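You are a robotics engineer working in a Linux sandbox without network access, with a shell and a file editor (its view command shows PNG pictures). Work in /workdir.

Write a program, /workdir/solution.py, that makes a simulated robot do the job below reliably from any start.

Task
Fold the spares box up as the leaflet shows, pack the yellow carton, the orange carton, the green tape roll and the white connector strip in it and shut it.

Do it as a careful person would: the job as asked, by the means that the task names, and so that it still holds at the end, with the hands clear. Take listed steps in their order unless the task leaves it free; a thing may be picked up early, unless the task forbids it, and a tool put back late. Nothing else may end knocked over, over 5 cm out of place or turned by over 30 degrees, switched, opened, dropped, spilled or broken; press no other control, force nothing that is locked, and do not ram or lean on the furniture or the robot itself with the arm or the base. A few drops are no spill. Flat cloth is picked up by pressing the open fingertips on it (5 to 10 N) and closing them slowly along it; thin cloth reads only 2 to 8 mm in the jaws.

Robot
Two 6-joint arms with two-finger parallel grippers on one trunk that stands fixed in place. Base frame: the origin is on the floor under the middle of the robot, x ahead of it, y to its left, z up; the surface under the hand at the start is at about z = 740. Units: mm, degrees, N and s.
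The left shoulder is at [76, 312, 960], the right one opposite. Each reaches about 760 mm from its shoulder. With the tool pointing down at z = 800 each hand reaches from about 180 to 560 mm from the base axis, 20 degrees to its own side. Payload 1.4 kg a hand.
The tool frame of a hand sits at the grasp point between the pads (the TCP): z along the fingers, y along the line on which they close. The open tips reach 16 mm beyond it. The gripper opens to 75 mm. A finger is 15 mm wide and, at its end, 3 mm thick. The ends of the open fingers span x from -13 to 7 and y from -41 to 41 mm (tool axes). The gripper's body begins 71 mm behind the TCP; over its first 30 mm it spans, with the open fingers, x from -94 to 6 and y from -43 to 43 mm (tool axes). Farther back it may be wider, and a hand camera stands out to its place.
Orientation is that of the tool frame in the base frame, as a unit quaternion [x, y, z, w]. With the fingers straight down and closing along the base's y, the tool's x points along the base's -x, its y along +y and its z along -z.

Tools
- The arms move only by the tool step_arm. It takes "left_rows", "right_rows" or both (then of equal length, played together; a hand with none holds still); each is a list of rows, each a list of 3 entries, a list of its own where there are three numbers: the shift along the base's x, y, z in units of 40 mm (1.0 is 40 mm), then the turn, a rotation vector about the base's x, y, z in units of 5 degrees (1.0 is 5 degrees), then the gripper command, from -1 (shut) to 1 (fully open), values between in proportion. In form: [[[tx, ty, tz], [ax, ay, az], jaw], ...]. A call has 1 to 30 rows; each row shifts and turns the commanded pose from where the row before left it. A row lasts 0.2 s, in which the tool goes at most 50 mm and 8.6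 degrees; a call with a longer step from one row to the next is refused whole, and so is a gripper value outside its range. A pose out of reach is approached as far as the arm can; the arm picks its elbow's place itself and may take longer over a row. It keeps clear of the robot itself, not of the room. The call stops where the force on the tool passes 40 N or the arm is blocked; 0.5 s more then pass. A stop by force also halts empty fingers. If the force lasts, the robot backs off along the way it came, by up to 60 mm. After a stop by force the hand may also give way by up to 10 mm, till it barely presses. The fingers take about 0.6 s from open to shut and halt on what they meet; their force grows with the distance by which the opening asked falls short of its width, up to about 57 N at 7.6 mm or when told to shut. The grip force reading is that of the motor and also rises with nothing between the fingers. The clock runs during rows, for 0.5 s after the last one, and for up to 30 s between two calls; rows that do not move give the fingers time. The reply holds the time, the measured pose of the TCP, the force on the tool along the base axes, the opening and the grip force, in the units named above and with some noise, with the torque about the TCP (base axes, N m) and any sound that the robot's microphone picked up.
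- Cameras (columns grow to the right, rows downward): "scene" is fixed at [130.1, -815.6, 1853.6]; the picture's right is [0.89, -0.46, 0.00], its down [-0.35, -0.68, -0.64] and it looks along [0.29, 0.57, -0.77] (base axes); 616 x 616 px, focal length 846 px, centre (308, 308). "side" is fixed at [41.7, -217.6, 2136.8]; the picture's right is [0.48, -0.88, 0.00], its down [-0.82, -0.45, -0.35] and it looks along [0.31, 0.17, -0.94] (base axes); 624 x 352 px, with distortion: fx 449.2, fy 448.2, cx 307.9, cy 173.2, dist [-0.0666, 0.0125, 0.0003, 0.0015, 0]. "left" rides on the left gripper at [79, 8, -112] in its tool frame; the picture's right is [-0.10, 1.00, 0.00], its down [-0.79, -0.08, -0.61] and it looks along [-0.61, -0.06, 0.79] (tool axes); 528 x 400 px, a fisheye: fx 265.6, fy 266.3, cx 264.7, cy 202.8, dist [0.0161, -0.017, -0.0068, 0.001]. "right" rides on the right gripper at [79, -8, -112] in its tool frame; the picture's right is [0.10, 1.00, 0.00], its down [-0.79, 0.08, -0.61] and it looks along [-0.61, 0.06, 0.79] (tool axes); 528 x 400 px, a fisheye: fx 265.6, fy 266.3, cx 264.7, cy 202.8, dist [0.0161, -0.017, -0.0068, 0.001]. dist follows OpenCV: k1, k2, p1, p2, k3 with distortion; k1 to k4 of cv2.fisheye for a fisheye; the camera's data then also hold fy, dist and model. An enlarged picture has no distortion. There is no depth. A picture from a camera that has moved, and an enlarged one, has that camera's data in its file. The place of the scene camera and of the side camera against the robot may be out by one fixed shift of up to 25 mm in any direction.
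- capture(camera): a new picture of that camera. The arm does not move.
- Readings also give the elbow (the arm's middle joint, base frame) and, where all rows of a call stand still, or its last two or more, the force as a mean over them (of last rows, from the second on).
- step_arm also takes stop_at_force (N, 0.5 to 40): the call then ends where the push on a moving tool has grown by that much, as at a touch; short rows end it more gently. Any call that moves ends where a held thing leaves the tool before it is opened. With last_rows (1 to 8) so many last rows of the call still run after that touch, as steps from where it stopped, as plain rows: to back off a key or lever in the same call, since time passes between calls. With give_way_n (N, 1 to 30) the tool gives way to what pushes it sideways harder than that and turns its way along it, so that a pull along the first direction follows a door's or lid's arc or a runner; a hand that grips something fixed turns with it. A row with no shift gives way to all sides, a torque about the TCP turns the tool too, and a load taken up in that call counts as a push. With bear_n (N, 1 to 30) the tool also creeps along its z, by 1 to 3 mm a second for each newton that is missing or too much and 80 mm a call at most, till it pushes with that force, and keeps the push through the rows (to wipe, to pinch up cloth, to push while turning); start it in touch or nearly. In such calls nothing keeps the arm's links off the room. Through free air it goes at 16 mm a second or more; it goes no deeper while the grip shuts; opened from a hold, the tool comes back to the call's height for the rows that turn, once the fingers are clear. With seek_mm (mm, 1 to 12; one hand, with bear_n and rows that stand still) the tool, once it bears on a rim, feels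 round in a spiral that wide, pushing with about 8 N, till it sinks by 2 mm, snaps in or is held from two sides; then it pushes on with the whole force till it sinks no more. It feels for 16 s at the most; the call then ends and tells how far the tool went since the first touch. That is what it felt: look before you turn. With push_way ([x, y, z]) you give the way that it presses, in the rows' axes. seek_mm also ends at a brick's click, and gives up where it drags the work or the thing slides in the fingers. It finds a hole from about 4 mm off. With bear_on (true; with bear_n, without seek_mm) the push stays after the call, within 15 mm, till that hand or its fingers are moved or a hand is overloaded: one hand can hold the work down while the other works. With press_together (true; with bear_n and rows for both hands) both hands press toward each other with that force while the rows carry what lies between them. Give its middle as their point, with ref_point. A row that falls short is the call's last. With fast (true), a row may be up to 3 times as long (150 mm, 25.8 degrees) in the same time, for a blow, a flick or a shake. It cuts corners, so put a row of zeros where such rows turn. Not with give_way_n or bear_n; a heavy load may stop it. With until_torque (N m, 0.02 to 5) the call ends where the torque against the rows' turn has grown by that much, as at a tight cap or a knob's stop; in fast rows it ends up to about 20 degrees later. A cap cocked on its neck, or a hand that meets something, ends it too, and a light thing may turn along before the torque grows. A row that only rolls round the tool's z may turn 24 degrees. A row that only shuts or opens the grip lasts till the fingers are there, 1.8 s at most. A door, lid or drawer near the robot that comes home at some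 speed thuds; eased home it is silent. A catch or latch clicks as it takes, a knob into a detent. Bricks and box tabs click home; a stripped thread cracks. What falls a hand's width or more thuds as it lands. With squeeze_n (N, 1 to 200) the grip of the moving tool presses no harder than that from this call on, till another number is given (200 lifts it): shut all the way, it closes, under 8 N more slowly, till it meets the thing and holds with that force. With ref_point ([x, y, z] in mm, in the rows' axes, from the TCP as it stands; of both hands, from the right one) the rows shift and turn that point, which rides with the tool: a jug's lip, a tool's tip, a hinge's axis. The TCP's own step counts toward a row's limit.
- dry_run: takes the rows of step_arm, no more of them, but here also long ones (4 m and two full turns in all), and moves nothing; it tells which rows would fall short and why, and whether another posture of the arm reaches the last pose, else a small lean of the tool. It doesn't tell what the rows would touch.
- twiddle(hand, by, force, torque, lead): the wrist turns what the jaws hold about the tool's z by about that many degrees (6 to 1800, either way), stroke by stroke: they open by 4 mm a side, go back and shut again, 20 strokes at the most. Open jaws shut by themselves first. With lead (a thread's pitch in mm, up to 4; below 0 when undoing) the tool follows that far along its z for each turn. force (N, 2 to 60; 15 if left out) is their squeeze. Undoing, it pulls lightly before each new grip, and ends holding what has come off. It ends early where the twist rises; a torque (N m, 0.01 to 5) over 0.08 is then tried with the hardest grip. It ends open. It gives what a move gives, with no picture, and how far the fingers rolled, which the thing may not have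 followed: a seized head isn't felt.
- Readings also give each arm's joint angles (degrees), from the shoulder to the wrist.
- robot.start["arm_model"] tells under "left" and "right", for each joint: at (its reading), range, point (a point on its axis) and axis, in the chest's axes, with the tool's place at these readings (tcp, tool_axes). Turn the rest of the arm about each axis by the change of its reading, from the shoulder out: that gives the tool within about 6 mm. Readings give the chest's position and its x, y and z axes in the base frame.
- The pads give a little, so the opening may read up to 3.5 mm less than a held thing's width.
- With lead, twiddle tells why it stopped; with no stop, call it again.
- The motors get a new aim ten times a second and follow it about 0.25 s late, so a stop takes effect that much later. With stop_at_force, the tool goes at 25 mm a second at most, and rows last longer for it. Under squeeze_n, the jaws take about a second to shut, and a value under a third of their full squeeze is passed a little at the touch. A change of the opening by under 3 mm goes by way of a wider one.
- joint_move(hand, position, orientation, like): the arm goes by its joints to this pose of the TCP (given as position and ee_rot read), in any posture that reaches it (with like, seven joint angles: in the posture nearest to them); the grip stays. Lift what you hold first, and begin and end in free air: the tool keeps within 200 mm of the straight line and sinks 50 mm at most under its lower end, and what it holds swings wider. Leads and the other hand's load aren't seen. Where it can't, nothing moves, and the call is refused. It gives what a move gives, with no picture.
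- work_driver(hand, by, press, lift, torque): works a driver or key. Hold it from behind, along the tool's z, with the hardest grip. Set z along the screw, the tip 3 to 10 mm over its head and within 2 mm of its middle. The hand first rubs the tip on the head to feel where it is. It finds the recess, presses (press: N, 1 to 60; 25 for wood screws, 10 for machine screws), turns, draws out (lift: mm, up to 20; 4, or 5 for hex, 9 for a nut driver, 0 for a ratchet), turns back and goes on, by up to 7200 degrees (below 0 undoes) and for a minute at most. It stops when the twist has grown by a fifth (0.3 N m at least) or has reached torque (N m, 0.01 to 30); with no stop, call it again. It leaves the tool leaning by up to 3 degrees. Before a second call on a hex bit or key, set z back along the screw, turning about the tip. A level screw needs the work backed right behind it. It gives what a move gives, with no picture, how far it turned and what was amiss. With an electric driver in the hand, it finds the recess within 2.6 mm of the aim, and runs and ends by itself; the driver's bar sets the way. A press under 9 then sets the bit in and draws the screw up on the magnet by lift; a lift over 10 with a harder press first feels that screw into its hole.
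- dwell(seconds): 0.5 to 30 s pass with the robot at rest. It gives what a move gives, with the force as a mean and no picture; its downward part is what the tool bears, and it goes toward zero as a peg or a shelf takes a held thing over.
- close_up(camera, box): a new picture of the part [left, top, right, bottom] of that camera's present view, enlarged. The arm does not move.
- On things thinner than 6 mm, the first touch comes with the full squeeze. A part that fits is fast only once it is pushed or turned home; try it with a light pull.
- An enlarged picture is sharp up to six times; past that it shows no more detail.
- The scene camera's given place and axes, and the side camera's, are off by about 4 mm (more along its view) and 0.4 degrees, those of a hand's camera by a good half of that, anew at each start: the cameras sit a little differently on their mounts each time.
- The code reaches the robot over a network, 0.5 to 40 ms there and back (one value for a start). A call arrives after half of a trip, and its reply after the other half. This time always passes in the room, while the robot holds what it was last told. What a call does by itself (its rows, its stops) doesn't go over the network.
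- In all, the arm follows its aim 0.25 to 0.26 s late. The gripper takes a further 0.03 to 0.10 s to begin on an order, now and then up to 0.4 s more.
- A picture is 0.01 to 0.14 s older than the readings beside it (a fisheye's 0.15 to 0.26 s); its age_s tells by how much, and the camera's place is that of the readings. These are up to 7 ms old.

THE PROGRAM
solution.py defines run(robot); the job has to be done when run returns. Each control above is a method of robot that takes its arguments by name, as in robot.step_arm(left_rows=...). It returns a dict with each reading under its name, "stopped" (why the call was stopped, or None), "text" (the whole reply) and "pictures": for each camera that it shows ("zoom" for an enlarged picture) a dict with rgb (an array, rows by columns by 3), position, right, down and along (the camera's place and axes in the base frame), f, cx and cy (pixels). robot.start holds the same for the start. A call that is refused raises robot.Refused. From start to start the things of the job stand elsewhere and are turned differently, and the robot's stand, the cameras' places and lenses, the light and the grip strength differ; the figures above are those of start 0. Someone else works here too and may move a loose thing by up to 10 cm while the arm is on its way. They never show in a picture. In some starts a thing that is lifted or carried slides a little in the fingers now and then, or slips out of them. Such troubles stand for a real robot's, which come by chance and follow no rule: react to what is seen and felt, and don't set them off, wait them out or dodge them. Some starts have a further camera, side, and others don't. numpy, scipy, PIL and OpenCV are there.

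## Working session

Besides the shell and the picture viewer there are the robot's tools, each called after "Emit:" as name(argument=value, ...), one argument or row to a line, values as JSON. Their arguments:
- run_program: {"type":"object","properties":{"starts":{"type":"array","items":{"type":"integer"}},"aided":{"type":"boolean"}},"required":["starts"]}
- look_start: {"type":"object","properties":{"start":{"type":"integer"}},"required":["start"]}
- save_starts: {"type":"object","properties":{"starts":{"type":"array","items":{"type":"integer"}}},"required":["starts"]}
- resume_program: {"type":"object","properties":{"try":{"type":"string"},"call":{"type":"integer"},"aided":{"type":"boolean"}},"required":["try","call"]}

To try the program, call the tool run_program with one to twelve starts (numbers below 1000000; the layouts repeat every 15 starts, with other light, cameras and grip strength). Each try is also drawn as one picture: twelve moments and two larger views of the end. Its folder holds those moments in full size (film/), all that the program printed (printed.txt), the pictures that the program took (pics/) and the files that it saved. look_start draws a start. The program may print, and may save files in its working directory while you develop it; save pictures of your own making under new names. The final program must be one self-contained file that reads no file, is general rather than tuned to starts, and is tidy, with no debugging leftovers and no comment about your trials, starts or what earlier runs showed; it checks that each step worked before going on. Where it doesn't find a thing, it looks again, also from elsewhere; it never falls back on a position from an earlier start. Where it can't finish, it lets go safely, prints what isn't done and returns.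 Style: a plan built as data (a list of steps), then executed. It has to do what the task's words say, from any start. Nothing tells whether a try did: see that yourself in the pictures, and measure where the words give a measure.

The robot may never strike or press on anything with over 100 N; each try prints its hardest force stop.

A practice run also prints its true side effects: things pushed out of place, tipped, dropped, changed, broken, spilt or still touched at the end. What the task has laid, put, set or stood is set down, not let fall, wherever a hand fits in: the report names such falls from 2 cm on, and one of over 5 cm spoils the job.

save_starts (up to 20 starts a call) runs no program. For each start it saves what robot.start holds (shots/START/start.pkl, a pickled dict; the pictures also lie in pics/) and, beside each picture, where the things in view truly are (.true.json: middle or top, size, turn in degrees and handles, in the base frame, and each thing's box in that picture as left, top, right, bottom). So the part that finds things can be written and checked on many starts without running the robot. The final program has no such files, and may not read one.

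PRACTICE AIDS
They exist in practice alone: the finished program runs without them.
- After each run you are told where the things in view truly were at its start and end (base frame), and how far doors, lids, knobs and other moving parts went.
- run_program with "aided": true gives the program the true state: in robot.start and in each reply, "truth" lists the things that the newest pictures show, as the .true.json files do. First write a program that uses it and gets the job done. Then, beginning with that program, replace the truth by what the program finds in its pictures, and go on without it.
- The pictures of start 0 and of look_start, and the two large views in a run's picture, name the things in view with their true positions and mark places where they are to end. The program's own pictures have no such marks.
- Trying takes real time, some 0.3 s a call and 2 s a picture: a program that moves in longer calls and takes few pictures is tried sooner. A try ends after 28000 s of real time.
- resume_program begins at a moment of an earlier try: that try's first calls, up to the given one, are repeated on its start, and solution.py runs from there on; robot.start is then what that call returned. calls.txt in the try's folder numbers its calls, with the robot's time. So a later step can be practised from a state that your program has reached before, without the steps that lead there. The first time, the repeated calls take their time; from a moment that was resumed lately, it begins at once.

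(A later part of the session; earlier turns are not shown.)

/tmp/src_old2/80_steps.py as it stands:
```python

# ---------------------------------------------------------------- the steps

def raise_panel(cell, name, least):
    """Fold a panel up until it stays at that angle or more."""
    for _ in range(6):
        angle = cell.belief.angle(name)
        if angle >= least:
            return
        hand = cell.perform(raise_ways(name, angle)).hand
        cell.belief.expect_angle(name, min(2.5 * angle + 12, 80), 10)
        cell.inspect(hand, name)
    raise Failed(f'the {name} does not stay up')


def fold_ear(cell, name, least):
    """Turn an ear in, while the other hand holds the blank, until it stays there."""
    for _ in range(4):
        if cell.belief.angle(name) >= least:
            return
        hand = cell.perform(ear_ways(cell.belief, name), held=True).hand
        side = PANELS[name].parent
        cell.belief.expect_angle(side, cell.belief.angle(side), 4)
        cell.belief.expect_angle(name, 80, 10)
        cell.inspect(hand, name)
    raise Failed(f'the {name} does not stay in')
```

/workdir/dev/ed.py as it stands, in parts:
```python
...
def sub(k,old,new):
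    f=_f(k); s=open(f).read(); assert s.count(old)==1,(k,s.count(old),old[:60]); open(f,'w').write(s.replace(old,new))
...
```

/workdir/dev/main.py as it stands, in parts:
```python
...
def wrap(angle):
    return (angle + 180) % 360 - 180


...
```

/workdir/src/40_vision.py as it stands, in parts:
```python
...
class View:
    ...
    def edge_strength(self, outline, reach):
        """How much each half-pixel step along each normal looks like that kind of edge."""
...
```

```bash
cd /workdir; cat src/70_folds.py src/80_steps.py
```

```text
# ---------------------------------------------------------------- ways to fold

SIZE = {'left side': 48, 'right side': 48, 'left lid wing': 40.5, 'right lid wing': 40.5,
        'lid flap': 39, 'inner wall': 45.3, 'front wall': 56}
PRESS = 19
CREEP = 12  # seconds for which a fold is held so that it sets
FULL = {'squeeze_n': 200}
TOP = 135


def springs_back_to(angle):
    return 0.62 * angle - 4


class Site:
    """Frame on the table under a crease: x outward across it, y along it, z up."""

    def __init__(self, name, facing, along=0, lean=0):
        panel = PANELS[name]
        self.axes = rz(atan(*panel.outward[::-1]))
        self.origin = np.array([*panel.crease, 0]) + self.axes[:, 1] * along
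        self.facing, self.lean = facing, lean

    def pose(self, out, up, tilt, gap, shift=0, press=0, at=0):
        """The hand with its jaws across the crease and its top leaning outward by tilt.

        The point (out, up) lies on the line of the fingertips, shift outward of their middle;
        the hand presses down on the point of that line that lies at outward of their middle.
        """
        rot = self.axes @ ry(tilt) @ rx(self.lean) @ rz(-90 * self.facing) @ DOWN
        tip = self.origin + self.axes @ [out, 0, up] - rot[:, 1] * self.facing * shift
        return Pose(tip, rot, gap, -press * UP, np.array([0, at * self.facing, 0.0]))

    def pinning(self, pin, roll, gap, press=PRESS, up=2):
        """The inner fingertip stands so far inside the crease and the hand rolls inward on it."""
        return self.pose(-pin, up, -roll, gap, -gap / 2, press, -gap / 2)

    def swung(self, pose, angle):
        """The pose folded up about the crease."""
        rot, pivot = turn(-self.axes[:, 1] * angle), self.origin + UP * CARD / 2
        return pose._replace(tip=pivot + rot @ (pose.tip - pivot), rot=rot @ pose.rot)


def lift_edge(site, size, angle, roll):
    """Pinch a low panel between its edge and its crease and roll it up.

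    The outer fingertip stays on the table until the inner one has slid to the crease.
    """
    span = size * cos(angle)

    def beyond(out, up, tilt, gap=JAW_OPEN, press=0):
        return site.pose(span + out, up, tilt, gap, gap / 2, press)

    clear = 5 + angle / 10
    gaps = np.arange(span + 3, JAW_OPEN - 2.5, 3.2)[::-1]
    slide = [beyond(np.interp(gap, (62 - angle / 2, JAW_OPEN), (-4, clear)), -1, atan(CARD, gap),
                    gap, 13) for gap in gaps]
    pinch = [beyond(-4, -1, tilt, span + 1, press) for tilt, press in ((3, 15), (2, 17), (0.5, PRESS))]
    pinch += [site.pinning(0, part, span - 2, PRESS * min(1, 1.4 - part / 80))
              for part in (2, 5, 8, *range(12, roll, 5), roll)]
    opening = [site.pinning(0, min(roll, part), gap, 6) for part, gap in
               zip(np.linspace(roll, 36, 5), np.linspace(span - 2, size + 14, 5))]
    return [Leg([beyond(clear, 16 + size * sin(angle), 4), beyond(clear, 4, 4)], {}, SETTLE),
            Leg([beyond(clear, -1, 3.5), beyond(clear, -1, 2.5, press=13)] + slide,
                {'speed': 12, **FULL}),
            Leg([pose._replace(gap=span - 12) for pose in pinch], {'squeeze_n': 16}, CREEP / 2),
            Leg(opening + [site.pinning(1, min(roll, 36), size + 14, 0, 8), site.pinning(22, min(roll, 36) * 0.8, size + 14, 0, 45)])]


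def face_grip(site, size, angle, tilt):
    """Legs that take a raised panel flat between the pads, and the poses of that grip."""
    depth = min((size * sin(angle) - 2 - 13 * sin(abs(site.lean))) / cos(tilt), size - 15)
    skew = depth * cos(angle + tilt) / sin(angle + tilt)
    clear = np.interp(angle, (15, 60), (5, 18))

    def at(fold, lean, gap, deeper=0, shift=0, press=0):
        return site.pose(size * cos(fold) - (depth + deeper) * sin(lean),
                         size * sin(fold) + CARD / 2 - (depth + deeper) * cos(lean),
                         lean, gap, shift, press)

    def gripping(fold, gap=0, press=0, drawn=False):
        return at(fold, 90 - fold, gap, -depth - 14 if drawn else 0, 0, press)

    wide = skew + clear + 18
    shut = [at(angle, tilt, gap, 1, max(skew / 2, gap / 2 - clear * gap / wide))
            for gap in [*np.linspace(wide, 0, 6), 0, 0]]
    return [Leg([at(angle, tilt, wide, deeper, wide / 2 - clear) for deeper in (-depth - 16, -depth - 6)],
                {}, SETTLE),
            Leg(shut + [gripping(90 - tilt)], {'speed': 40, **FULL})], gripping


def bend_over(site, size, angle, tilt, roll):
    """Grip a raised panel and bend it past upright."""
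    legs, gripping = face_grip(site, size, angle, tilt)
    rest = max(angle, springs_back_to(90 + roll)) + 8
    return legs + [
        Leg([gripping(fold, press=5) for fold in np.linspace(90 - tilt, 90 + roll, 10)[1:]],
            {'speed': 40}, CREEP),
        Leg([gripping(fold, press=2) for fold in np.linspace(90 + roll, rest, 6)]
            + [gripping(rest, gap) for gap in (5, 10, 20, 40)] + [gripping(rest, 40, drawn=True)])]


def press_over(site, size, angle, fold):
    """Pin the card down with one finger and lay a steep panel over with the other."""
    pin, roll = 34, 26

    def at(bend, tilt, press=PRESS, up=2, clear=0):
        by_edge = pin * cos(tilt) + size * cos(bend - tilt)
        by_face = (pin * sin(bend) + CARD / 2 * (1 + cos(bend))) / sin(bend - tilt)
        return site.pinning(pin, tilt, min(max(by_edge, by_face) + clear, JAW_OPEN), press, up)

    first = np.clip(angle - 45, 3, 20)
    rest = springs_back_to(fold)
    return [Leg([at(angle, first, 0, up, 14) for up in (size + 16, 8)], {'speed': 70}, SETTLE),
            Leg([at(angle, first, press, 2, 14) for press in (0, PRESS)], {'speed': 15, **FULL}),
            Leg([at(*values) for values in np.linspace((angle, first), (110, roll), 6)]
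                + [at(bend, roll) for bend in ((110 + fold) / 2, fold, fold)], {'squeeze_n': 22}, CREEP),
            Leg([at(rest, roll, 10), at(rest, 15, 5, 2, 12), at(rest, 15, 0, 8, 12),
                 at(rest, 15, 0, size + 16, 12)], FULL)]


def raise_ways(name, angle, fold):
    """Ways to bring a side, wing, flap or wall further toward the given fold."""
    size, ways = SIZE[name], []
    spread = 18 if 'wing' in name or 'wall' in name else 45
    carried = [other for other in PANELS if _hangs_on(other, name)]

    def offer(reached, cost, legs):
        if springs_back_to(reached) > angle + 4 or reached >= fold:
            ways.append(Way(3 * min(reached, fold) - cost - abs(along) / 10, legs, carried))

    for facing, along in itertools.product((1, -1), (0, spread, -spread)):
        for roll in (26, 32, 40, 48, 56) if angle < 45 else ():
            offer(angle + roll, 0, lift_edge(Site(name, facing, along), size, max(angle, 0), roll))
        tilts = {min(limit, max(0, slope - angle)) for slope in (52, 65, 85) for limit in (8, 50)}
        rolls = {min(roll, fold - 90) for roll in (5, 25, 45, 62)}
        for lean in (0, 22, -22) if fold > 90 else ():
            site = Site(name, facing, along, lean)
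            for tilt, roll in itertools.product(tilts, rolls):
                if angle < 50 and angle + tilt > 51 and size * sin(angle) > 8 + abs(lean) / 3:
                    offer(90 + roll, (abs(lean) - tilt) / 2, bend_over(site, size, angle, tilt, roll))
            if angle > 46:
                offer(fold, abs(lean), press_over(site, size, angle, fold))
    return ways


def ear_ways(belief, name):
    """Ways to take an ear between the pads and turn it about its crease."""
    panel, ways = PANELS[name], []
    side, angle = panel.parent, belief.angle(name)
    upward = np.array([np.sign(panel.crease[0]), 0, 0])
    outward = np.array([*panel.outward, 0.0])

    def at(fold, lean, gap, height=24, skew=0):
        angles = belief.angles
        angles[[NUMBER[side], NUMBER[name]]] = lean, fold
        rots, shifts = panel_frames((0, 0, 0), angles)
        rot, shift = rots[NUMBER[name]], shifts[NUMBER[name]] - TABLE * UP
        point = (np.array([PANELS[side].crease[0], panel.crease[1], 0]) + upward * height
                 + outward * (32 + 8 * facing))
        axes = np.array([outward * facing, np.cross(outward * facing, upward), -upward]).T
        return Pose(rot @ point + shift, rot @ turn(crease_axis(panel) * skew) @ axes, gap)

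    rest = springs_back_to(TOP)
    for facing, skew, lean in itertools.product((1, -1), (0, 25), (82, 92)):
        first = angle + skew
        shut = [at(angle + skew * part, lean, 40 * (1 - part), 24, skew * (1 - part))
                for part in (0.25, 0.5, 0.75, 1, 1, 1)]
        ways.append(Way(-skew / 5 - lean / 2, [
            Leg([at(angle, lean, 40, height, skew) for height in (62, 24)], {'speed': 60}),
            Leg(shut + [at(fold, 88, 0) for fold in np.linspace(first, (first + TOP) / 2, 6)], FULL),
            Leg([at(fold, 88, 0) for fold in np.linspace((first + TOP) / 2, TOP + 4, 6)], {}, CREEP),
            Leg([at(fold, 88, 0) for fold in np.linspace(TOP, rest + 12, 5)]
                + [at(rest + 5, 86, gap) for gap in (8, 16, 30, 40)] + [at(rest + 5, lean, 40, 66)])],
            [name, side]))
    return ways


SIDES = ['left side', 'right side']
FRONT = ['front wall', 'wall top', 'inner wall', 'left front ear', 'right front ear']


def front_wall_ways(belief):
    """Ways to grip the inner wall and swing the front wall up by it."""
    start, angle, ways = belief.angle('front wall'), belief.angle('inner wall'), []
    for facing, tilt, end in itertools.product((1, -1), (50, 40, 30), (92, 80)):
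        wall = Site('front wall', facing)
        legs, gripping = face_grip(Site('inner wall', facing), SIZE['inner wall'], angle, tilt)
        legs = [leg._replace(poses=[wall.swung(pose, start) for pose in leg.poses]) for leg in legs]
        held, rest = gripping(90 - tilt), springs_back_to(end) + 5
        pushing = held._replace(force=-3 * wall.axes[:, 0] - UP)
        ways.append(Way(tilt + end, legs + [
            Leg([wall.swung(pushing, fold) for fold in np.linspace(start, end, 12)], {'most': 8}, CREEP),
            Leg([wall.swung(held, fold) for fold in np.linspace(end, rest, 5)]
                + [wall.swung(gripping(90 - tilt, *values), rest)
                   for values in ((5,), (15,), (40,), (40, 0, True))])], FRONT))
    return ways


def wall_top_ways(belief):
    """Ways to break the wall top's first crease while the pads hold its second one flat."""
    wall, ways = belief.angle('front wall'), []
    for facing, roll in itertools.product((1, -1), (55, 48, 40)):
        site = Site('front wall', facing, 18 * facing)

        def at(fold, roll, gap, shift=0, radius=46, above=0, press=0):
            return site.pose(radius * cos(fold) - above * sin(roll),
                             radius * sin(fold) + CARD / 2 + above * cos(roll), -roll, gap, shift, press)

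        grip = [at(wall + (78 - wall) * part, -12, 50 * (1 - part), -14 * (1 - part))
                for part in (0, 0.2, 0.4, 0.6, 0.8, 1, 1, 1)]
        bend = [at(fold, part, 0, 0, 47.5, press=3)
                for fold, part in zip(np.linspace(78, 60, 10), np.linspace(-12, roll, 10))]
        back = [at(60, part, 0, 0, 48) for part in np.linspace(roll, 24, 4)]
        ways.append(Way(roll, [
            Leg([at(wall, -5, 50, -14, above=72), at(wall, -5, 50, -14, above=62)], {}, SETTLE),
            Leg(grip, {'speed': 50, **FULL}),
            Leg(bend[:5], {'most': 14}),
            Leg(bend[5:], {'most': 14}, CREEP),
            Leg(back + [at(60, 24, gap, 0, 48, above) for gap, above in ((6, 0), (16, 3), (40, 12), (40, 66))])],
            FRONT))
    return ways


def inner_wall_ways(belief):
    """Ways to press the inner wall down over the ears and pinch its tabs into the slots."""
    wall, start, ways = belief.angle('front wall'), belief.angle('inner wall'), []
    for facing, lean in itertools.product((1, -1), (20, 8)):
        site = Site('front wall', facing, 55 * facing)

        def at(fold, bend, tilt=lean, gap=68, press=0, above=0):
            top = fold + min(90, 0.6 * bend)
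            out, up = (48.5 * f(fold) + 7 * f(top) + 35 * f(fold + bend)
                       + (CARD / 2 + above) * f(fold + bend - 90) for f in (cos, sin))
            return site.pose(out, up + CARD / 2, tilt, gap, -gap / 2, press, -gap / 2)

        bend = max(start, 76)
        push = [at(*angles) for angles in np.linspace((wall, start), (72, bend), 5)]
        over = [at(*angles, press=press) for *angles, press in np.linspace((72, bend, 2), (74, 140, 10), 9)]
        back = [at(fold, 140, lean, gap, 10) for fold, gap in np.linspace((76, 60), (90, 32), 6)]
        shut = [at(90, *values, 10) for values in ((148, lean * 0.8, 27), (156, lean * 0.6, 22),
                                                   (164, lean * 0.3, 18), (172, 0, 14), (180, -4, 10))]
        rock = [Site('front wall', facing, 55 * facing, a * facing).pose(-3.5, up, 0, 10, 0, press) for a, up, press in ((15, 7, 8), (26, 13, 12), (26, 13, 22), (26, 13, 30), (26, 13, 35), (20, 13, 3))]
        ways.append(Way(lean, [
            Leg([at(wall, start, above=above) for above in (40, 12)], {'speed': 60}, SETTLE),
            Leg(push + over[:1], {'speed': 40, **FULL}),
            Leg(over, {'most': 10}),
            *[Leg([pose]) for pose in back[1::2] + shut + rock],
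            Leg([site.pose(-3.5, up, tilt, gap) for up, tilt, gap in ((18, 0, 16), (25, 0, 40), (70, 0, 40))])], FRONT + ['left side', 'right side', 'base']))
    return ways


LID = [name for name in PANELS if _hangs_on(name, 'back wall')]


def wall_grips():
    """Pairs of legs with which the helping hand takes hold of a finished wall and leaves it."""
    for facing, side in itertools.product((1, -1), (1, -1)):
        for site, out in ((Site('front wall', facing, 40 * side), -3.5),
                          (Site('right side' if side > 0 else 'left side', facing, -25 * side, 22 * side), 0)):
            def leg(*values):
                poses = [site.pose(out, 29, 0, gap, 0, press) for _, gap, press in values]
                return Leg([drawn_back(pose, drawn) for pose, (drawn, _, _) in zip(poses, values)],
                           {'speed': 60, **FULL}, 0, True)

            yield (leg((55, 34, 0), (0, 34, 0), (0, 18, 0), *[(0, 0, 0)] * 3, (0, 0, 6)),
                   leg((0, 0, 0), (0, 18, 0), (0, 34, 0), (55, 34, 0)))


def back_wall_ways(belief):
    """Ways to swing the lid up by a wing, so that its creases are broken and it stays off the table."""
    start, ways = (belief.angle('back wall'), belief.angle('lid')), []
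    for (name, side), facing, lean, lift in itertools.product(
            (('left lid wing', -1), ('right lid wing', 1)), (1, -1), (48, 36, 12), (72, 62, 55)):
        if facing != side and lean > 12:
            continue
        angle, wing = belief.angle(name), Site(name, facing, -10 * side, -lean * side)

        def at(fold, bend, gap=0, drawn=0):
            pose = drawn_back(wing.pose(18 * cos(angle), 18 * sin(angle) + CARD / 2, 90 - angle, gap), drawn)
            return Site('back wall', 1).swung(Site('lid', 1).swung(pose, bend), fold)

        bent, rest = (lift - 26, 28), (springs_back_to(lift) - 12, 12)
        legs = [Leg([at(*start, 30, drawn) for drawn in (75, 55)], {}, SETTLE),
                Leg([at(*start, gap) for gap in (30, 20, 10, 0, 0, 0)], {'speed': 60, **FULL}),
                Leg([at(*angles) for angles in np.linspace(start, (lift, 0), 7)], {'most': 5}, CREEP),
                Leg([at(*angles) for angles in np.linspace((lift, 0), bent, 4)], {'most': 5}, CREEP / 2),
                Leg([at(*angles) for angles in np.linspace(bent, rest, 4)]
                    + [at(*rest, gap) for gap in (6, 18, 30)] + [at(*rest, 30, 70)], {'speed': 70})]
        ways += [Way(lift - lean / 5, [grip, *legs, leave], LID + FRONT + SIDES) for grip, leave in wall_grips()]
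    return ways


def lid_ways(belief):
    """Ways to push the lid over from behind while the helping hand holds the box and tucks the flap.

    The push begins at the lid's crease and only ever slides away from it, so that the back wall
    is upright when the wings go in. The lower finger then backs the box up against the tuck.
    """
    wall, lid, ways = belief.angle('back wall'), belief.angle('lid'), []
    for facing, front_facing, tilt in itertools.product((1, -1), (1, -1), (54, 47, 40)):
        hinge, front = Site('back wall', facing), Site('front wall', front_facing)

        def at(fold, bend, reach, gap=0, above=0, press=0):
            above += (153 - reach) * math.tan(np.clip(98 - tilt - fold - bend, 0, 50) * RAD)
            out, up = (48.2 * f(fold) + reach * f(fold + bend) + (2 + above) * f(fold + bend - 90)
                       for f in (cos, sin))
            return hinge.pose(out, max(up + CARD / 2, 6), tilt, gap, -gap / 2, press, -gap / 2)

        def run(first, last, count):
            return [at(*values) for values in np.linspace(first, last, count)]

        def on_top(out, up, lean=32, gap=0, press=0):
            return front.pose(out, up, lean, gap, 0, press)

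        def tuck(rise, flap):
            return front.pose(153.3 * cos(rise) + 26 * cos(flap - rise) - 161.6,
                              153.3 * sin(rise) - 26 * sin(flap - rise) + 49.6, 44 - rise, 40, 20, 0, 20)

        under, leaning = at(wall, lid, 125, above=10), np.multiply((0.56, 0.44), 123 - tilt)
        wide, narrow = ((gap * cos(tilt) / cos(rise), gap) for rise, gap in ((28, 74), (0, 42 / sin(tilt))))
        ways.append(Way(tilt / 2, [
            Leg([on_top(-3.5, 100), on_top(-3.5, 60)], {}, SETTLE, True),
            Leg([on_top(-3.5, 53), on_top(-3.5, 52, press=12)], {'speed': 15}, 0, True),
            Leg([under._replace(tip=under.tip + step) for step in ((0, 50, 80), (0, 50, 0), 0)]),
            Leg(run((wall, lid, 125), (*leaning, 115), 5) + [at(*leaning, 6)], {'speed': 70}),
            Leg(run((*leaning, 6), (92, 20, 6), 6), {'speed': 30, 'most': 5}, CREEP),
            Leg(run((91, 25, 16, 0), (91, 45, 30, 50), 3), {'speed': 30, 'most': 5}),
            Leg(run((91, 50, 34, 60), (90, 62, *wide), 4), {'speed': 25, 'most': 6}),
            Leg([at(90, 62, *wide)]),
            Leg([on_top(-3.5, 52), on_top(-3.5, 62), on_top(50, 75), on_top(60, 130, 20, 40),
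                 on_top(20, 165, 5, 40)], {}, 0, True, {'back wall': 89, 'lid': 62}),
            Leg([tuck(40, 50), tuck(33, 50)], {'speed': 50}, SETTLE, True),
            Leg([tuck(*values) for values in ((28, 62), (27, 80), (26, 96), (24, 112), (21, 122), (15, 122),
                                              (9, 116))], {'speed': 30, 'most': 5}, 0, True),
            Leg([at(90, 81, *narrow), at(90, 82, *narrow, press=4)], {'speed': 40}),
            Leg([tuck(12, 60), on_top(-5, 90, 25, 40), on_top(-16, 90, -3, 22)], {'speed': 50}, 0, True),
            Leg([on_top(-16, 52, -3, 22), on_top(-16, 51, -3, 22, 5)], {'speed': 25}, 2 * CREEP, True),
            Leg([at(90, 88, *narrow), drawn_back(at(90, 88, *narrow), 70)], {'speed': 40}),
            Leg([on_top(-16, 52, -3, 22), on_top(-16, 110, -3, 22)], {'speed': 40}, 0, True)], LID + FRONT))
    return ways


def slide_ways(belief, goal):
    """Ways to slide the box to a place: by a standing side, or under a fingertip."""
    start, ways = belief.place, []
    step = np.r_[(rz(-start[2]) @ (goal - start))[:2], goal[2] - start[2]]

    def along_the_way(pose, part=1.0):
        pose = placed(pose, step * part)
        return pose._replace(tip=pose.tip - TABLE * UP)

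    for name, facing, along in itertools.product(('left side', 'right side'), (1, -1), (0, 35, -35)):
        angle, site = belief.angle(name), Site(name, facing, along)
        for lean in (max(angle, 75), 90) if angle > 55 else ():
            def at(radius, gap):
                return site.pose(radius * cos(lean), radius * sin(lean) + 1.4, 90 - lean, gap)
            ways.append(Way(20 - abs(along) / 10 - abs(lean - angle) / 3, [
                Leg([at(64, 44), at(24, 44)], {'speed': 60}),
                Leg([at(24, gap) for gap in (30, 20, 10, 0, 0, 0)]
                    + [along_the_way(at(25, 0), part) for part in np.linspace(0, 1, 8)],
                    {'speed': 70, 'spin': 20, **FULL}),
                Leg([along_the_way(at(*values)) for values in ((25, 10), (25, 44), (64, 44))])],
                [name]))
    return ways


# ---------------------------------------------------------------- the steps

def raise_panel(cell, name, least, fold):
    """Fold a panel over so far that it stays at the least angle or more."""
    for _ in range(8):
        angle = cell.belief.angle(name)
        if angle >= least:
            return
        hand = cell.perform(raise_ways(name, angle, fold)).hand
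        cell.belief.expect_angle(name, min(2.5 * angle + 12, springs_back_to(fold)), 10)
        cell.inspect(hand, name)
    raise Failed(f'the {name} does not stay up')


def fold_ear(cell, name, least):
    """Turn an ear in, while the other hand holds the blank, until it stays there."""
    for _ in range(4):
        if cell.belief.angle(name) >= least:
            return
        hand = cell.perform(ear_ways(cell.belief, name), held=True).hand
        side = PANELS[name].parent
        cell.belief.expect_angle(side, cell.belief.angle(side), 4)
        cell.belief.expect_angle(name, 80, 10)
        cell.inspect(hand, name)
    raise Failed(f'the {name} does not stay in')
```

```bash
cd /workdir; cat dev/wrap.py dev/vt.py dev/mock.py dev/ed.py dev/build.py; cat solution.py
```

```text
import sys,pickle,os,time
sys.path.insert(0,'/workdir/dev')
import main
from main import *
np.set_printoptions(precision=1,suppress=True,linewidth=200)
LOG=[]; CK={}; TR={}; FRESH={}
short=lambda n:''.join(w[0] for w in n.split())
def note(r):
    if 'truth' in r:
        FRESH.clear(); FRESH.update({t['name'].replace('spares box ',''):t for t in r['truth']}); TR.update(FRESH)
_call=Cell.call
def call(s,name,**k):
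    F0=getattr(s,'F',None); r=_call(s,name,**k); s.n=getattr(s,'n',0)+1; note(r); s.last=r if name!='capture' and name!='close_up' else None; s.last and s.last.pop('pictures',0); s.F={h:np.array(r[h+'_force']) for h in SIDE} if 'left_force' in r else F0
    if name in('capture','close_up'): s.lastpic=r['pictures'].get(k['camera'])
    else:
        x=[l for l in r['text'].split('\n') if not l.startswith(('left_','right_','chest','time')) and 'joints allow' not in l and 'stops so far' not in l and 'stopped in' not in l]
        if x or r['stopped']: print('   !!',s.n,(r['stopped'] or '').replace('stopped in ','').replace(' hand)',')').split(';')[0].split('(the read')[0].replace('the force on the tool passed its limit at','force')[:70],x or '',*((F0[s.holder],s.F[s.holder]) if s.holder and r['stopped'] else ()))
    return r
Cell.call=call
def draw(rgb,B,v,S=1):
    im=cv2.resize(rgb[...,::-1],None,fx=S,fy=S,interpolation=cv2.INTER_CUBIC); B.aim(v); o=B.outline(v)
    if len(o.panel):
        f=v.edge_strength(o.pixels,o.normals,1).max(1)>.09
        for p,k in zip(o.pixels,f): cv2.circle(im,tuple(int(x) for x in ((p+.5)*S-.5)*16),20,(255,255,0) if k else (0,0,255),-1,cv2.LINE_AA,4)
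    return im
_pic=Cell.picture
def picture(s,h):
    v=_pic(s,h); v.n=s.n; v.pic=s.lastpic; del s.lastpic
    if not MOCK: LOG.append(dict(n=s.n,pic=dict(v.pic,rgb=cv2.imencode('.png',v.pic['rgb'])[1]),hand=h,motors=v.motors,way=v.way,belief=pickle.dumps(s.belief),truth=dict(FRESH)))
    return v
Cell.picture=picture
_upd=Belief.update; MOCK=[]
def update(s,v,loose=()):
    if MOCK: return True
    ok=_upd(s,v,loose); LOG and LOG[-1].update(loose=loose)
    if hasattr(v,'n'):
        cv2.imwrite(f'v{v.n:04d}_{v.hand[0]}.jpg',draw(v.pic['rgb'],s,v)); s.sup=s.support(v).sum(1)
        if not ok: print('   NOFIT',v.n,s.sup)
    return ok
Belief.update=update
def ckpt(c,tag=''):
    r=c.robot; c.robot=None; CK[c.n]=pickle.dumps((c,TR)); c.robot=r; print('CK',c.n,tag)
def begin(robot,run=None,n=None):
    if run:
        old=pickle.load(open(f'/workdir/runs/{run}/ck.pkl','rb')); CK.update({k:v for k,v in old.items() if k<=n}); c,t=pickle.loads(old[n]); TR.update(t); c.robot=robot; c.belief.heeded=np.ones(15,bool); [setattr(a,'goal',a.goal._replace(lever=np.zeros(3))) for a in c.arms.values()]
    else: c=Cell(robot); c.n=0
    robot.cell=c; note(robot.start); return c
def end(): pickle.dump(CK,open('ck.pkl','wb')); pickle.dump(LOG,open('log.pkl','wb'))
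def state(c,t='',names=None):
    B=c.belief; b=FRESH.get('spares box')
    print(c.n,t,'%d,%d,%d'%tuple(B.place.round()),'/%d,%d,%d t%d'%(*b['centre'][:2],b['yaw'],b['tilt']) if b else '',' '.join('%s=%d/%s'%(short(n),round(B.angle(n)),'%d'%round(FRESH[n]['now']) if n in FRESH else '?') for n in (names or PANELS) if names or abs(B.angle(n))>3 or abs(FRESH.get(n,{}).get('now',0))>3),getattr(B,'sup',''))
def shot(c,tag,P=None,rad=170,cam='scene'):
    if MOCK: return
    import mot
    if cam in SIDE:
        v=_pic(c,cam); del c.lastpic; c.belief.aim(v); q=v.project(P); k=rad*266/length(P-v.eye)
        try: r=c.call('close_up',camera=cam,box=[int(x) for x in np.clip([q[0]-k,q[1]-k,q[0]+k,q[1]+k],0,[528,400]*2)]); cv2.imwrite(f'v{c.n:04d}_s{tag}.jpg',r['pictures']['zoom']['rgb'][...,::-1])
        except c.robot.Refused: print('no view',q)
        return
    p=c.fixed[cam]; P=np.r_[c.belief.place[:2],770] if P is None else P
    r=c.call('close_up',camera=cam,box=[int(x) for x in mot.zbox(p,P,rad)]); cv2.imwrite(f'v{c.n:04d}_s{tag}.jpg',r['pictures']['zoom']['rgb'][...,::-1])
def load(run):
    L=pickle.load(open(f'/workdir/runs/{run}/log.pkl','rb'))
    for l in L: l['pic']['rgb']=cv2.imdecode(l['pic']['rgb'],1)
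    return L
VERB=[0]
_follow=Cell.follow
def follow(s,h,legs,place):
    out=[]
    for leg in legs:
        _follow(s,h,[leg],place); a=s.arms[OTHER[h] if leg.helping else h]; d=(a.pose().tip-a.goal.tip)@rz(place[2]); gf=s.last[a.hand+'_gripper_force'] if s.last else 0
        if VERB[0]>1 and not MOCK:
            seen={}
            for cam in VERB[1:] or ['scene']: shot(s,cam[:2],np.r_[place[:2],790]+rz(place[2])[:,1]*40,VERB[0],cam); seen.update(FRESH)
            FRESH.update(seen)
        if leg.pause!=SETTLE: out.append('g%.0f%s%s'%(a.gap,'/%.0fN'%gf if VERB[0] else '','(%d,%d,%d)'%tuple(d.round())+('F%d,%d,%d'%tuple((a.goal.force@rz(place[2])).round()) if 'most' in leg.options else '') if VERB[0] else '')+''.join(' %s%.0f'%(short(n),FRESH[n]['now']) for n in getattr(s,'watch',[]) if n in FRESH)+(' T%d'%FRESH['spares box']['tilt'] if FRESH.get('spares box',{}).get('tilt',0)>2 else ''))
    print(s.n,' ',h[0],' | '.join(out))
Cell.follow=follow
_appr=Cell.approach
def approach(s,ch):
    s.watch=[n for n in ch.way.touches if n==ch.way.touches[0] or 'ear' not in n and 'side' not in n or VERB[0]>1 and n=='left front ear']; s.watch=LID[:3] if 'lid' in s.watch else s.watch; s.watch=s.watch+['wall top','front wall']*(s.watch==['inner wall']); r=_appr(s,ch); return r
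Cell.approach=approach
_insp=Cell.inspect
def inspect(s,h,*loose): _insp(s,h,*loose); state(s,'seen',list(loose) or ['lid'])
Cell.inspect=inspect
_look=Cell.look
Cell.look=lambda s,h,loose=():(_look(s,h,loose) or bool(MOCK))
def init(c):
    b=TR['spares box']; c.belief.expect_place([*b['centre'][:2],b['yaw']],8); c.fixed={k:c.robot.start['pictures'][k] for k in ('scene','side')}
    for h in ('right','left'):
        a=c.arms[h]; p=c.belief.place
        for y,r in ((-40,50),(120,-50)) if h=='right' else ((260,-60),(230,10)):
            a.travel(raised(h,Pose(np.array([p[0]-40,p[1]+y,850]),rz(r)@DOWN,75),0)); c.look(h)
        a.park()
    state(c,'init')
def sync(c,sp=1.5):
    if MOCK: return
    for n in list(PANELS)[1:]:
        if n in FRESH: c.belief._reset(6+NUMBER[n],FRESH[n]['now'],sp)
def cheat():
    def look(s,h,loose=()):
        v=s.picture(h); sync(s); LOG and LOG[-1].update(all=dict(TR)); s.belief.update(v); LOG and LOG[-1].update(loose=loose); return True
    Cell.look=look
def why(c,hand,way,place):
    fr=panel_frames(place,c.belief.angles); out=[]; now={}
    for leg in way.legs:
        h=OTHER[hand] if leg.helping else hand
        for p in ([leg.poses[0]] if h not in now else [])+[leg.poses[-1]]:
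            p=placed(p,place); q,m=inverse(h,p.tip,p.rot); b=now[h]=arm_balls(h,q,p.gap); body=b[b[:,3]>6]; o=np.array([n not in way.touches for n in PANELS])
            pc=np.where(o,panel_clearance(fr,b[b[:,2]>758]),99); lim=np.minimum(q-JOINT_LOW,JOINT_HIGH-q)
            d={('q%d'%(lim.argmin()+1) if lim.min()==m else 'far'):m,'shelf':shelf_clearance(b),'obst':clearance(b,c.obstacles),'table':(body[:,2]-body[:,3]).min()-740,short(list(PANELS)[pc.argmin()]):pc.min()}
            if len(now)>1: d['arms']=clearance(*now.values())
            k=min(d,key=d.get); out.append('%s:%s%d'%(h[0],k+'=',d[k]))
    return ' '.join(out)
# vt.py runs... : refit logged pictures from a perturbed prior; overlays in /tmp/vt
import sys,glob; sys.path.insert(0,'/workdir/dev')
import build; build.build()
from wrap import *
os.makedirs('/workdir/runs/000_vt',exist_ok=True); [os.remove(f) for f in glob.glob('/workdir/runs/000_vt/*')]
rng=np.random.default_rng(1); E=[]; T=[]; A=[]; pert=float(os.environ.get('PERT',8))
for run in sys.argv[1:]:
  run,*only=run.split(':'); run=os.path.basename(glob.glob(f'/workdir/runs/{run}*')[0])
  for l in load(run):
    if only and str(l['n']) not in only: continue
    B=pickle.loads(l['belief']); B.heeded=np.ones(15,bool); loose=l.get('loose') or []; tr=l.get('all',l['truth']); b=l['truth'].get('spares box')
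    if pert:
        for n in list(PANELS)[1:]:
            if n in tr: B.expect_angle(n,tr[n]['now'],2)
        B.expect_place(B.place+rng.normal(size=3)*(pert,pert,pert/4),14)
    v=View(l['pic'],l['hand'],l['motors'],l['way']); t=time.time(); ok=B.update(v,loose); sup=B.support(v); T.append(time.time()-t)
    e=B.place-[*b['centre'][:2],b['yaw']] if b else np.zeros(3); e[2]=(e[2]+180)%360-180; f,d=sup.sum(1); E.append([*e,f,f/(d+.1)])
    ae=[B.angle(n)-l['truth'][n]['now'] for n in loose if n in l['truth']]; A+=ae; s2=sup@CARRIED
    if only or not ok or length(e*(1,1,3))>11 or max(map(abs,ae),default=0)>3 or any(s2[0,NUMBER[n]]<max(6,.5*s2[1,NUMBER[n]]) for n in loose):
        print(run[:3],l['n'],ok,sup.sum(1),e,[(short(n),round(B.angle(n)),l['truth'].get(n,{}).get('now'),*s2[:,NUMBER[n]].astype(int).tolist()) for n in loose])
        cv2.imwrite(f'/workdir/runs/000_vt/v{run[:3]}_{l["n"]}.jpg',draw(l['pic']['rgb'],B,v))
E=np.array(E); print(len(E),'sd',E[:,:3].std(0),'found',np.percentile(E[:,3],[5,50]),'part',np.percentile(E[:,4]*100,[5,25,50]),'angle sd %.1f'%np.std(A),'time %.1f'%np.mean(T))
import sys,os,json,glob,runpy; sys.path.insert(0,'/workdir/dev')
import build; build.build()
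import wrap as W
from wrap import *
W.MOCK.append(1)
class Mock:
    class Refused(Exception): pass
    def __init__(s,st):
        s.start=pickle.load(open(f'/workdir/shots/{st}/start.pkl','rb')); T={}
        for f in glob.glob(f'/workdir/shots/{st}/pics/*.true.json'):
            for t in json.load(open(f))['things']: T[t['name']]=t
        s.start['truth']=list(T.values())
    def step_arm(s,**k):
        r=dict(stopped=None,text='time')
        for h,a in s.cell.arms.items():
            q=inverse(h,a.goal.tip,a.goal.rot)[0]; q=q-s.cell.belief.joint_error(h,forward(h,q),a.way); c=forward(h,q)
            r.update({h+'_joint angles':np.insert(q,2,0),h+'_position':c.tip-c.rot@TIP,h+'_finger_gap':a.goal.gap or s.zero,h+'_force':[0,0,0],h+'_gripper_force':0})
        return r
    zero=50
    def dwell(s,**k): return s.step_arm()
    def capture(s,camera): return dict(s.step_arm(),pictures=s.start['pictures'])
os.makedirs('/tmp/mock',exist_ok=True); os.chdir('/tmp/mock')
runpy.run_path('/workdir/solution.py')['run'](Mock(int(sys.argv[1]))); print('MOCK OK')
import re,glob
def _f(k): return glob.glob(f'/workdir/src/{k}*.py')[0] if k[0].isdigit() else f'/workdir/{k}'
def sub(k,old,new):
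    f=_f(k); s=open(f).read(); assert s.count(old)==1,(k,s.count(old),old[:60]); open(f,'w').write(s.replace(old,new))
def span(s,name):
    m=list(re.finditer(rf'^( *)(?:@\w+\n *)?(?:def|class) {name}\b',s,re.M)); assert len(m)==1,(name,len(m)); m=m[0]; ind=len(m[1])
    e=re.compile(rf'\n\n+(?= {{0,{ind}}}\S)|\s*\Z').search(s,m.end()); return m.start(),e.start()
def put(k,name,text):
    """replace a def (text='' deletes it)"""
    f=_f(k); s=open(f).read(); a,b=span(s,name); t=text.strip('\n')
    open(f,'w').write(s[:a]+t+s[b:] if t else s[:a].rstrip('\n')+s[b:])
def after(k,name,text):
    f=_f(k); s=open(f).read(); a,b=span(s,name); t=text.strip('\n')
    open(f,'w').write(s[:b]+('\n\n' if t[0]==' ' else '\n\n\n')+t+s[b:])
def show(k,*names):
    s=open(_f(k)).read()
    for n in names: a,b=span(s,n); print(s[a:b]+'\n')
import glob
def build():
    s=''.join(open(f).read() for f in sorted(glob.glob('/workdir/src/*.py'))).rstrip()+'\n'
    open('/workdir/dev/main.py','w').write(s); return s
if __name__=='__main__': print(len(build().split('\n')),'lines')
import sys
sys.path.insert(0,'/workdir/dev')
from wrap import *
def run(robot):
  c=begin(robot,'080_start14',567); B=c.belief; cheat()
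  try:
    VERB[:]=[170,'side','scene']
    h=c.perform(lid_ways(B)).hand; sync(c); c.arms[h].park(); c.call('dwell',seconds=30); c.inspect(OTHER[h],'lid'); state(c); ckpt(c)
  finally: end()
```

```bash
cd /workdir/dev && python3 - <<EOF
from ed import *
sub('dev/wrap.py','v.edge_strength(o.pixels,o.normals,1)','v.edge_strength(o,1)')
EOF
time python3 vt.py 051 074 076 078 080 083; ls /workdir/runs | tail -50 | tr '\n' ' '; df -h /workdir | tail -1
```

```text
051 106 True [245.  275.5] [ 2.9 -3.1 -1.3] [('lfe', 4, 83.5, 11, 11)]
051 108 True [240.5 266. ] [ 3.5 -3.  -1.2] [('lfe', 88, 83.5, 9, 9)]
051 117 True [163.  200.5] [ 4.1 -0.6 -0.6] [('rfe', 79, 83.1, 6, 6)]
051 133 True [272.5 296. ] [ 0.7 -1.6 -1.4] [('lbe', 64, 83.5, 4, 4)]
051 156 True [175.5 208. ] [ 2.7  1.6 -1.3] [('rbe', 87, 79.6, 6, 7)]
074 341 True [159.5 173. ] [ 1.4  2.1 -0.8] [('rlw', 3, 6.1, 33, 33)]
074 402 True [145.5 153.5] [2.4 0.2 0.1] [('llw', 13, 17.0, 32, 32)]
074 456 True [162. 203.] [10.6 -2.9  1.3] []
078 481 True [181. 202.] [-3.  -0.1 -1.2] [('llw', 86, 92.1, 15, 15)]
080 599 False [ 59. 291.] [ 5.3 50.9 -4.3] []
83 sd [2.3 5.9 0.7] found [114.2 182. ] part [76.  82.8 87.3] angle sd 12.8 time 0.4
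041_start14 042_start10 042_start13 042_start14 042_start9 043_start14 044_start14 045_start14 046_start14 047_start14 048_start10 048_start13 048_start14 049_start10 049_start13 049_start14 050_start14 051_start14 052_start14 053_start14 054_start14 055_start14 056_start14 057_start14 058_start14 059_start14 060_start14 061_start14 062_start14 063_start14 064_start14 065_start14 066_start14 067_start14 068_start14 069_start14 070_start14 071_start14 072_start14 073_start14 074_start14 075_start14 076_start14 077_start14 078_start14 079_start14 080_start14 081_start14 082_start14 083_start14 /dev/vda        252G  3.3G   78G   4% /
real	0m31.297s
user	0m47.450s
sys	0m0.618s
```

```bash
cd /workdir/dev && python3 vt.py 051:106:117:133:156 078:481 080:599 >/dev/null; python3 sheet.py 000_vt v 3 528; cat sheet.py | head -20
```

```text
import sys,glob,cv2,numpy as np,os
# sheet.py [run] [pattern] [cols] [size]
run=sys.argv[1] if len(sys.argv)>1 and sys.argv[1]!='-' else os.path.basename(sorted(glob.glob('/workdir/runs/*'))[-1])
pat=sys.argv[2] if len(sys.argv)>2 else '*'; cols=int(sys.argv[3]) if len(sys.argv)>3 else 4; S=int(sys.argv[4]) if len(sys.argv)>4 else 400
fs=sorted(set(sum([glob.glob(f'/workdir/runs/{run}/v{p}.jpg') for p in pat.split(',')],[]))); ims=[cv2.imread(f) for f in fs]
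H=max(int(S*i.shape[0]/i.shape[1]) for i in ims); cols=min(cols,len(fs))
W=np.zeros(((len(fs)+cols-1)//cols*H,cols*S,3),'u1')
for k,(f,i) in enumerate(zip(fs,ims)):
    i=cv2.resize(i,(S,int(S*i.shape[0]/i.shape[1])),interpolation=cv2.INTER_AREA); i=(255*(i/255.)**.75).astype('u1')
    cv2.putText(i,(f.split('/')[-2].split('start')[-1]+':' if '*' in run else '')+os.path.basename(f)[1:-4],(3,14),0,.45,(0,255,255),1); W[k//cols*H:k//cols*H+i.shape[0],k%cols*S:k%cols*S+S]=i
cv2.imwrite('/workdir/dev/a.png',W); print(len(fs),W.shape)Traceback (most recent call last):
  File "/workdir/dev/sheet.py", line 6, in <module>
    H=max(int(S*i.shape[0]/i.shape[1]) for i in ims); cols=min(cols,len(fs))
ValueError: max() iterable argument is empty
```

View /workdir/dev/a.png

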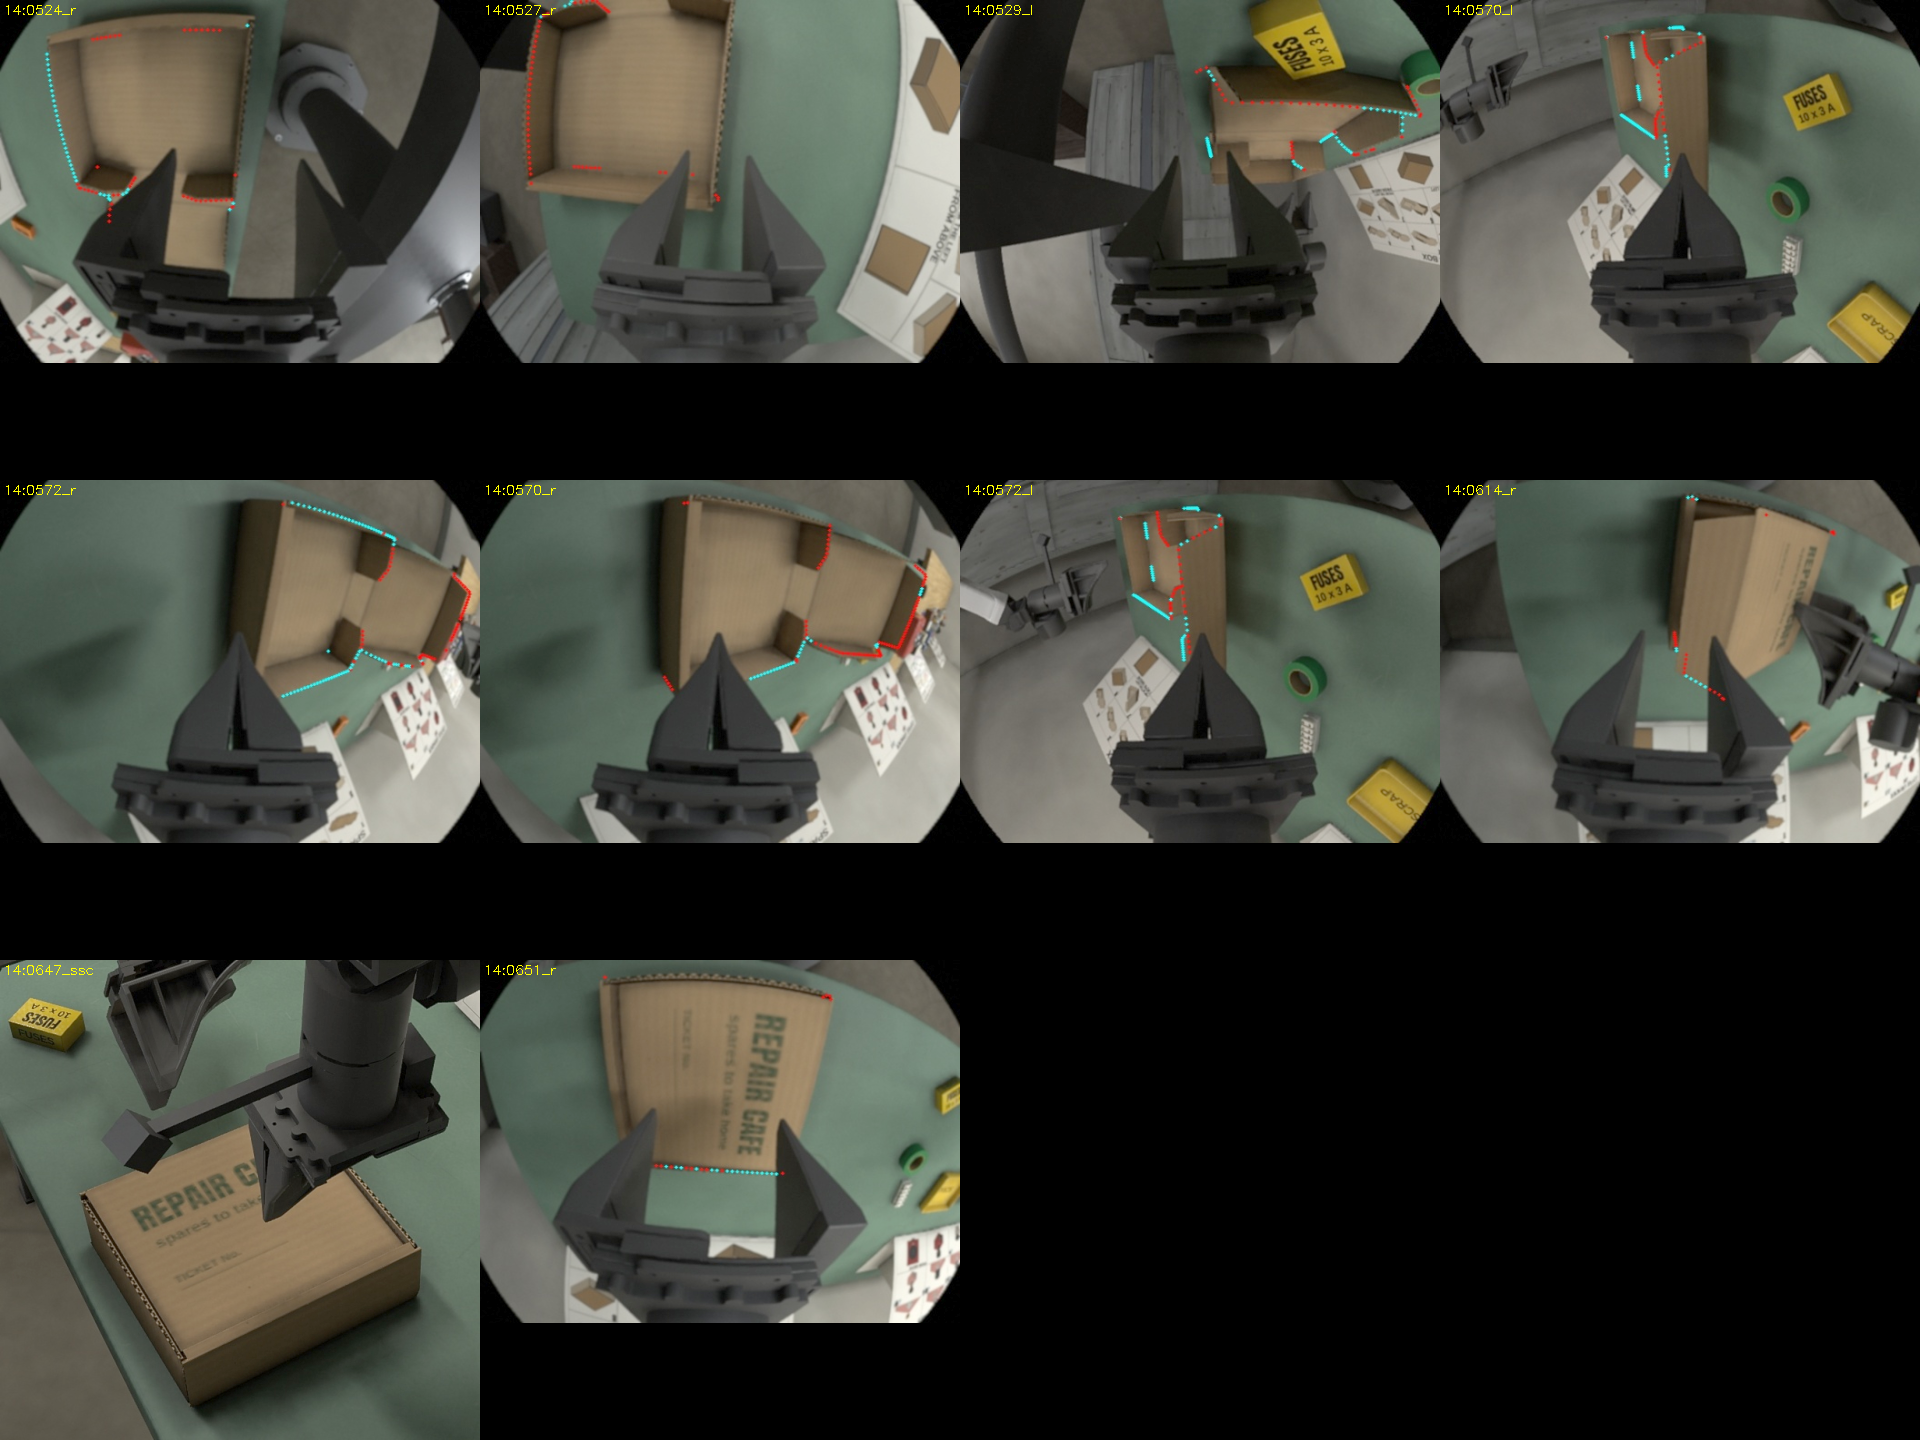

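```bash
cd /workdir/dev && python3 sheet.py 000_vt '*' 3 528
```

```text
6 (800, 1584, 3)
```

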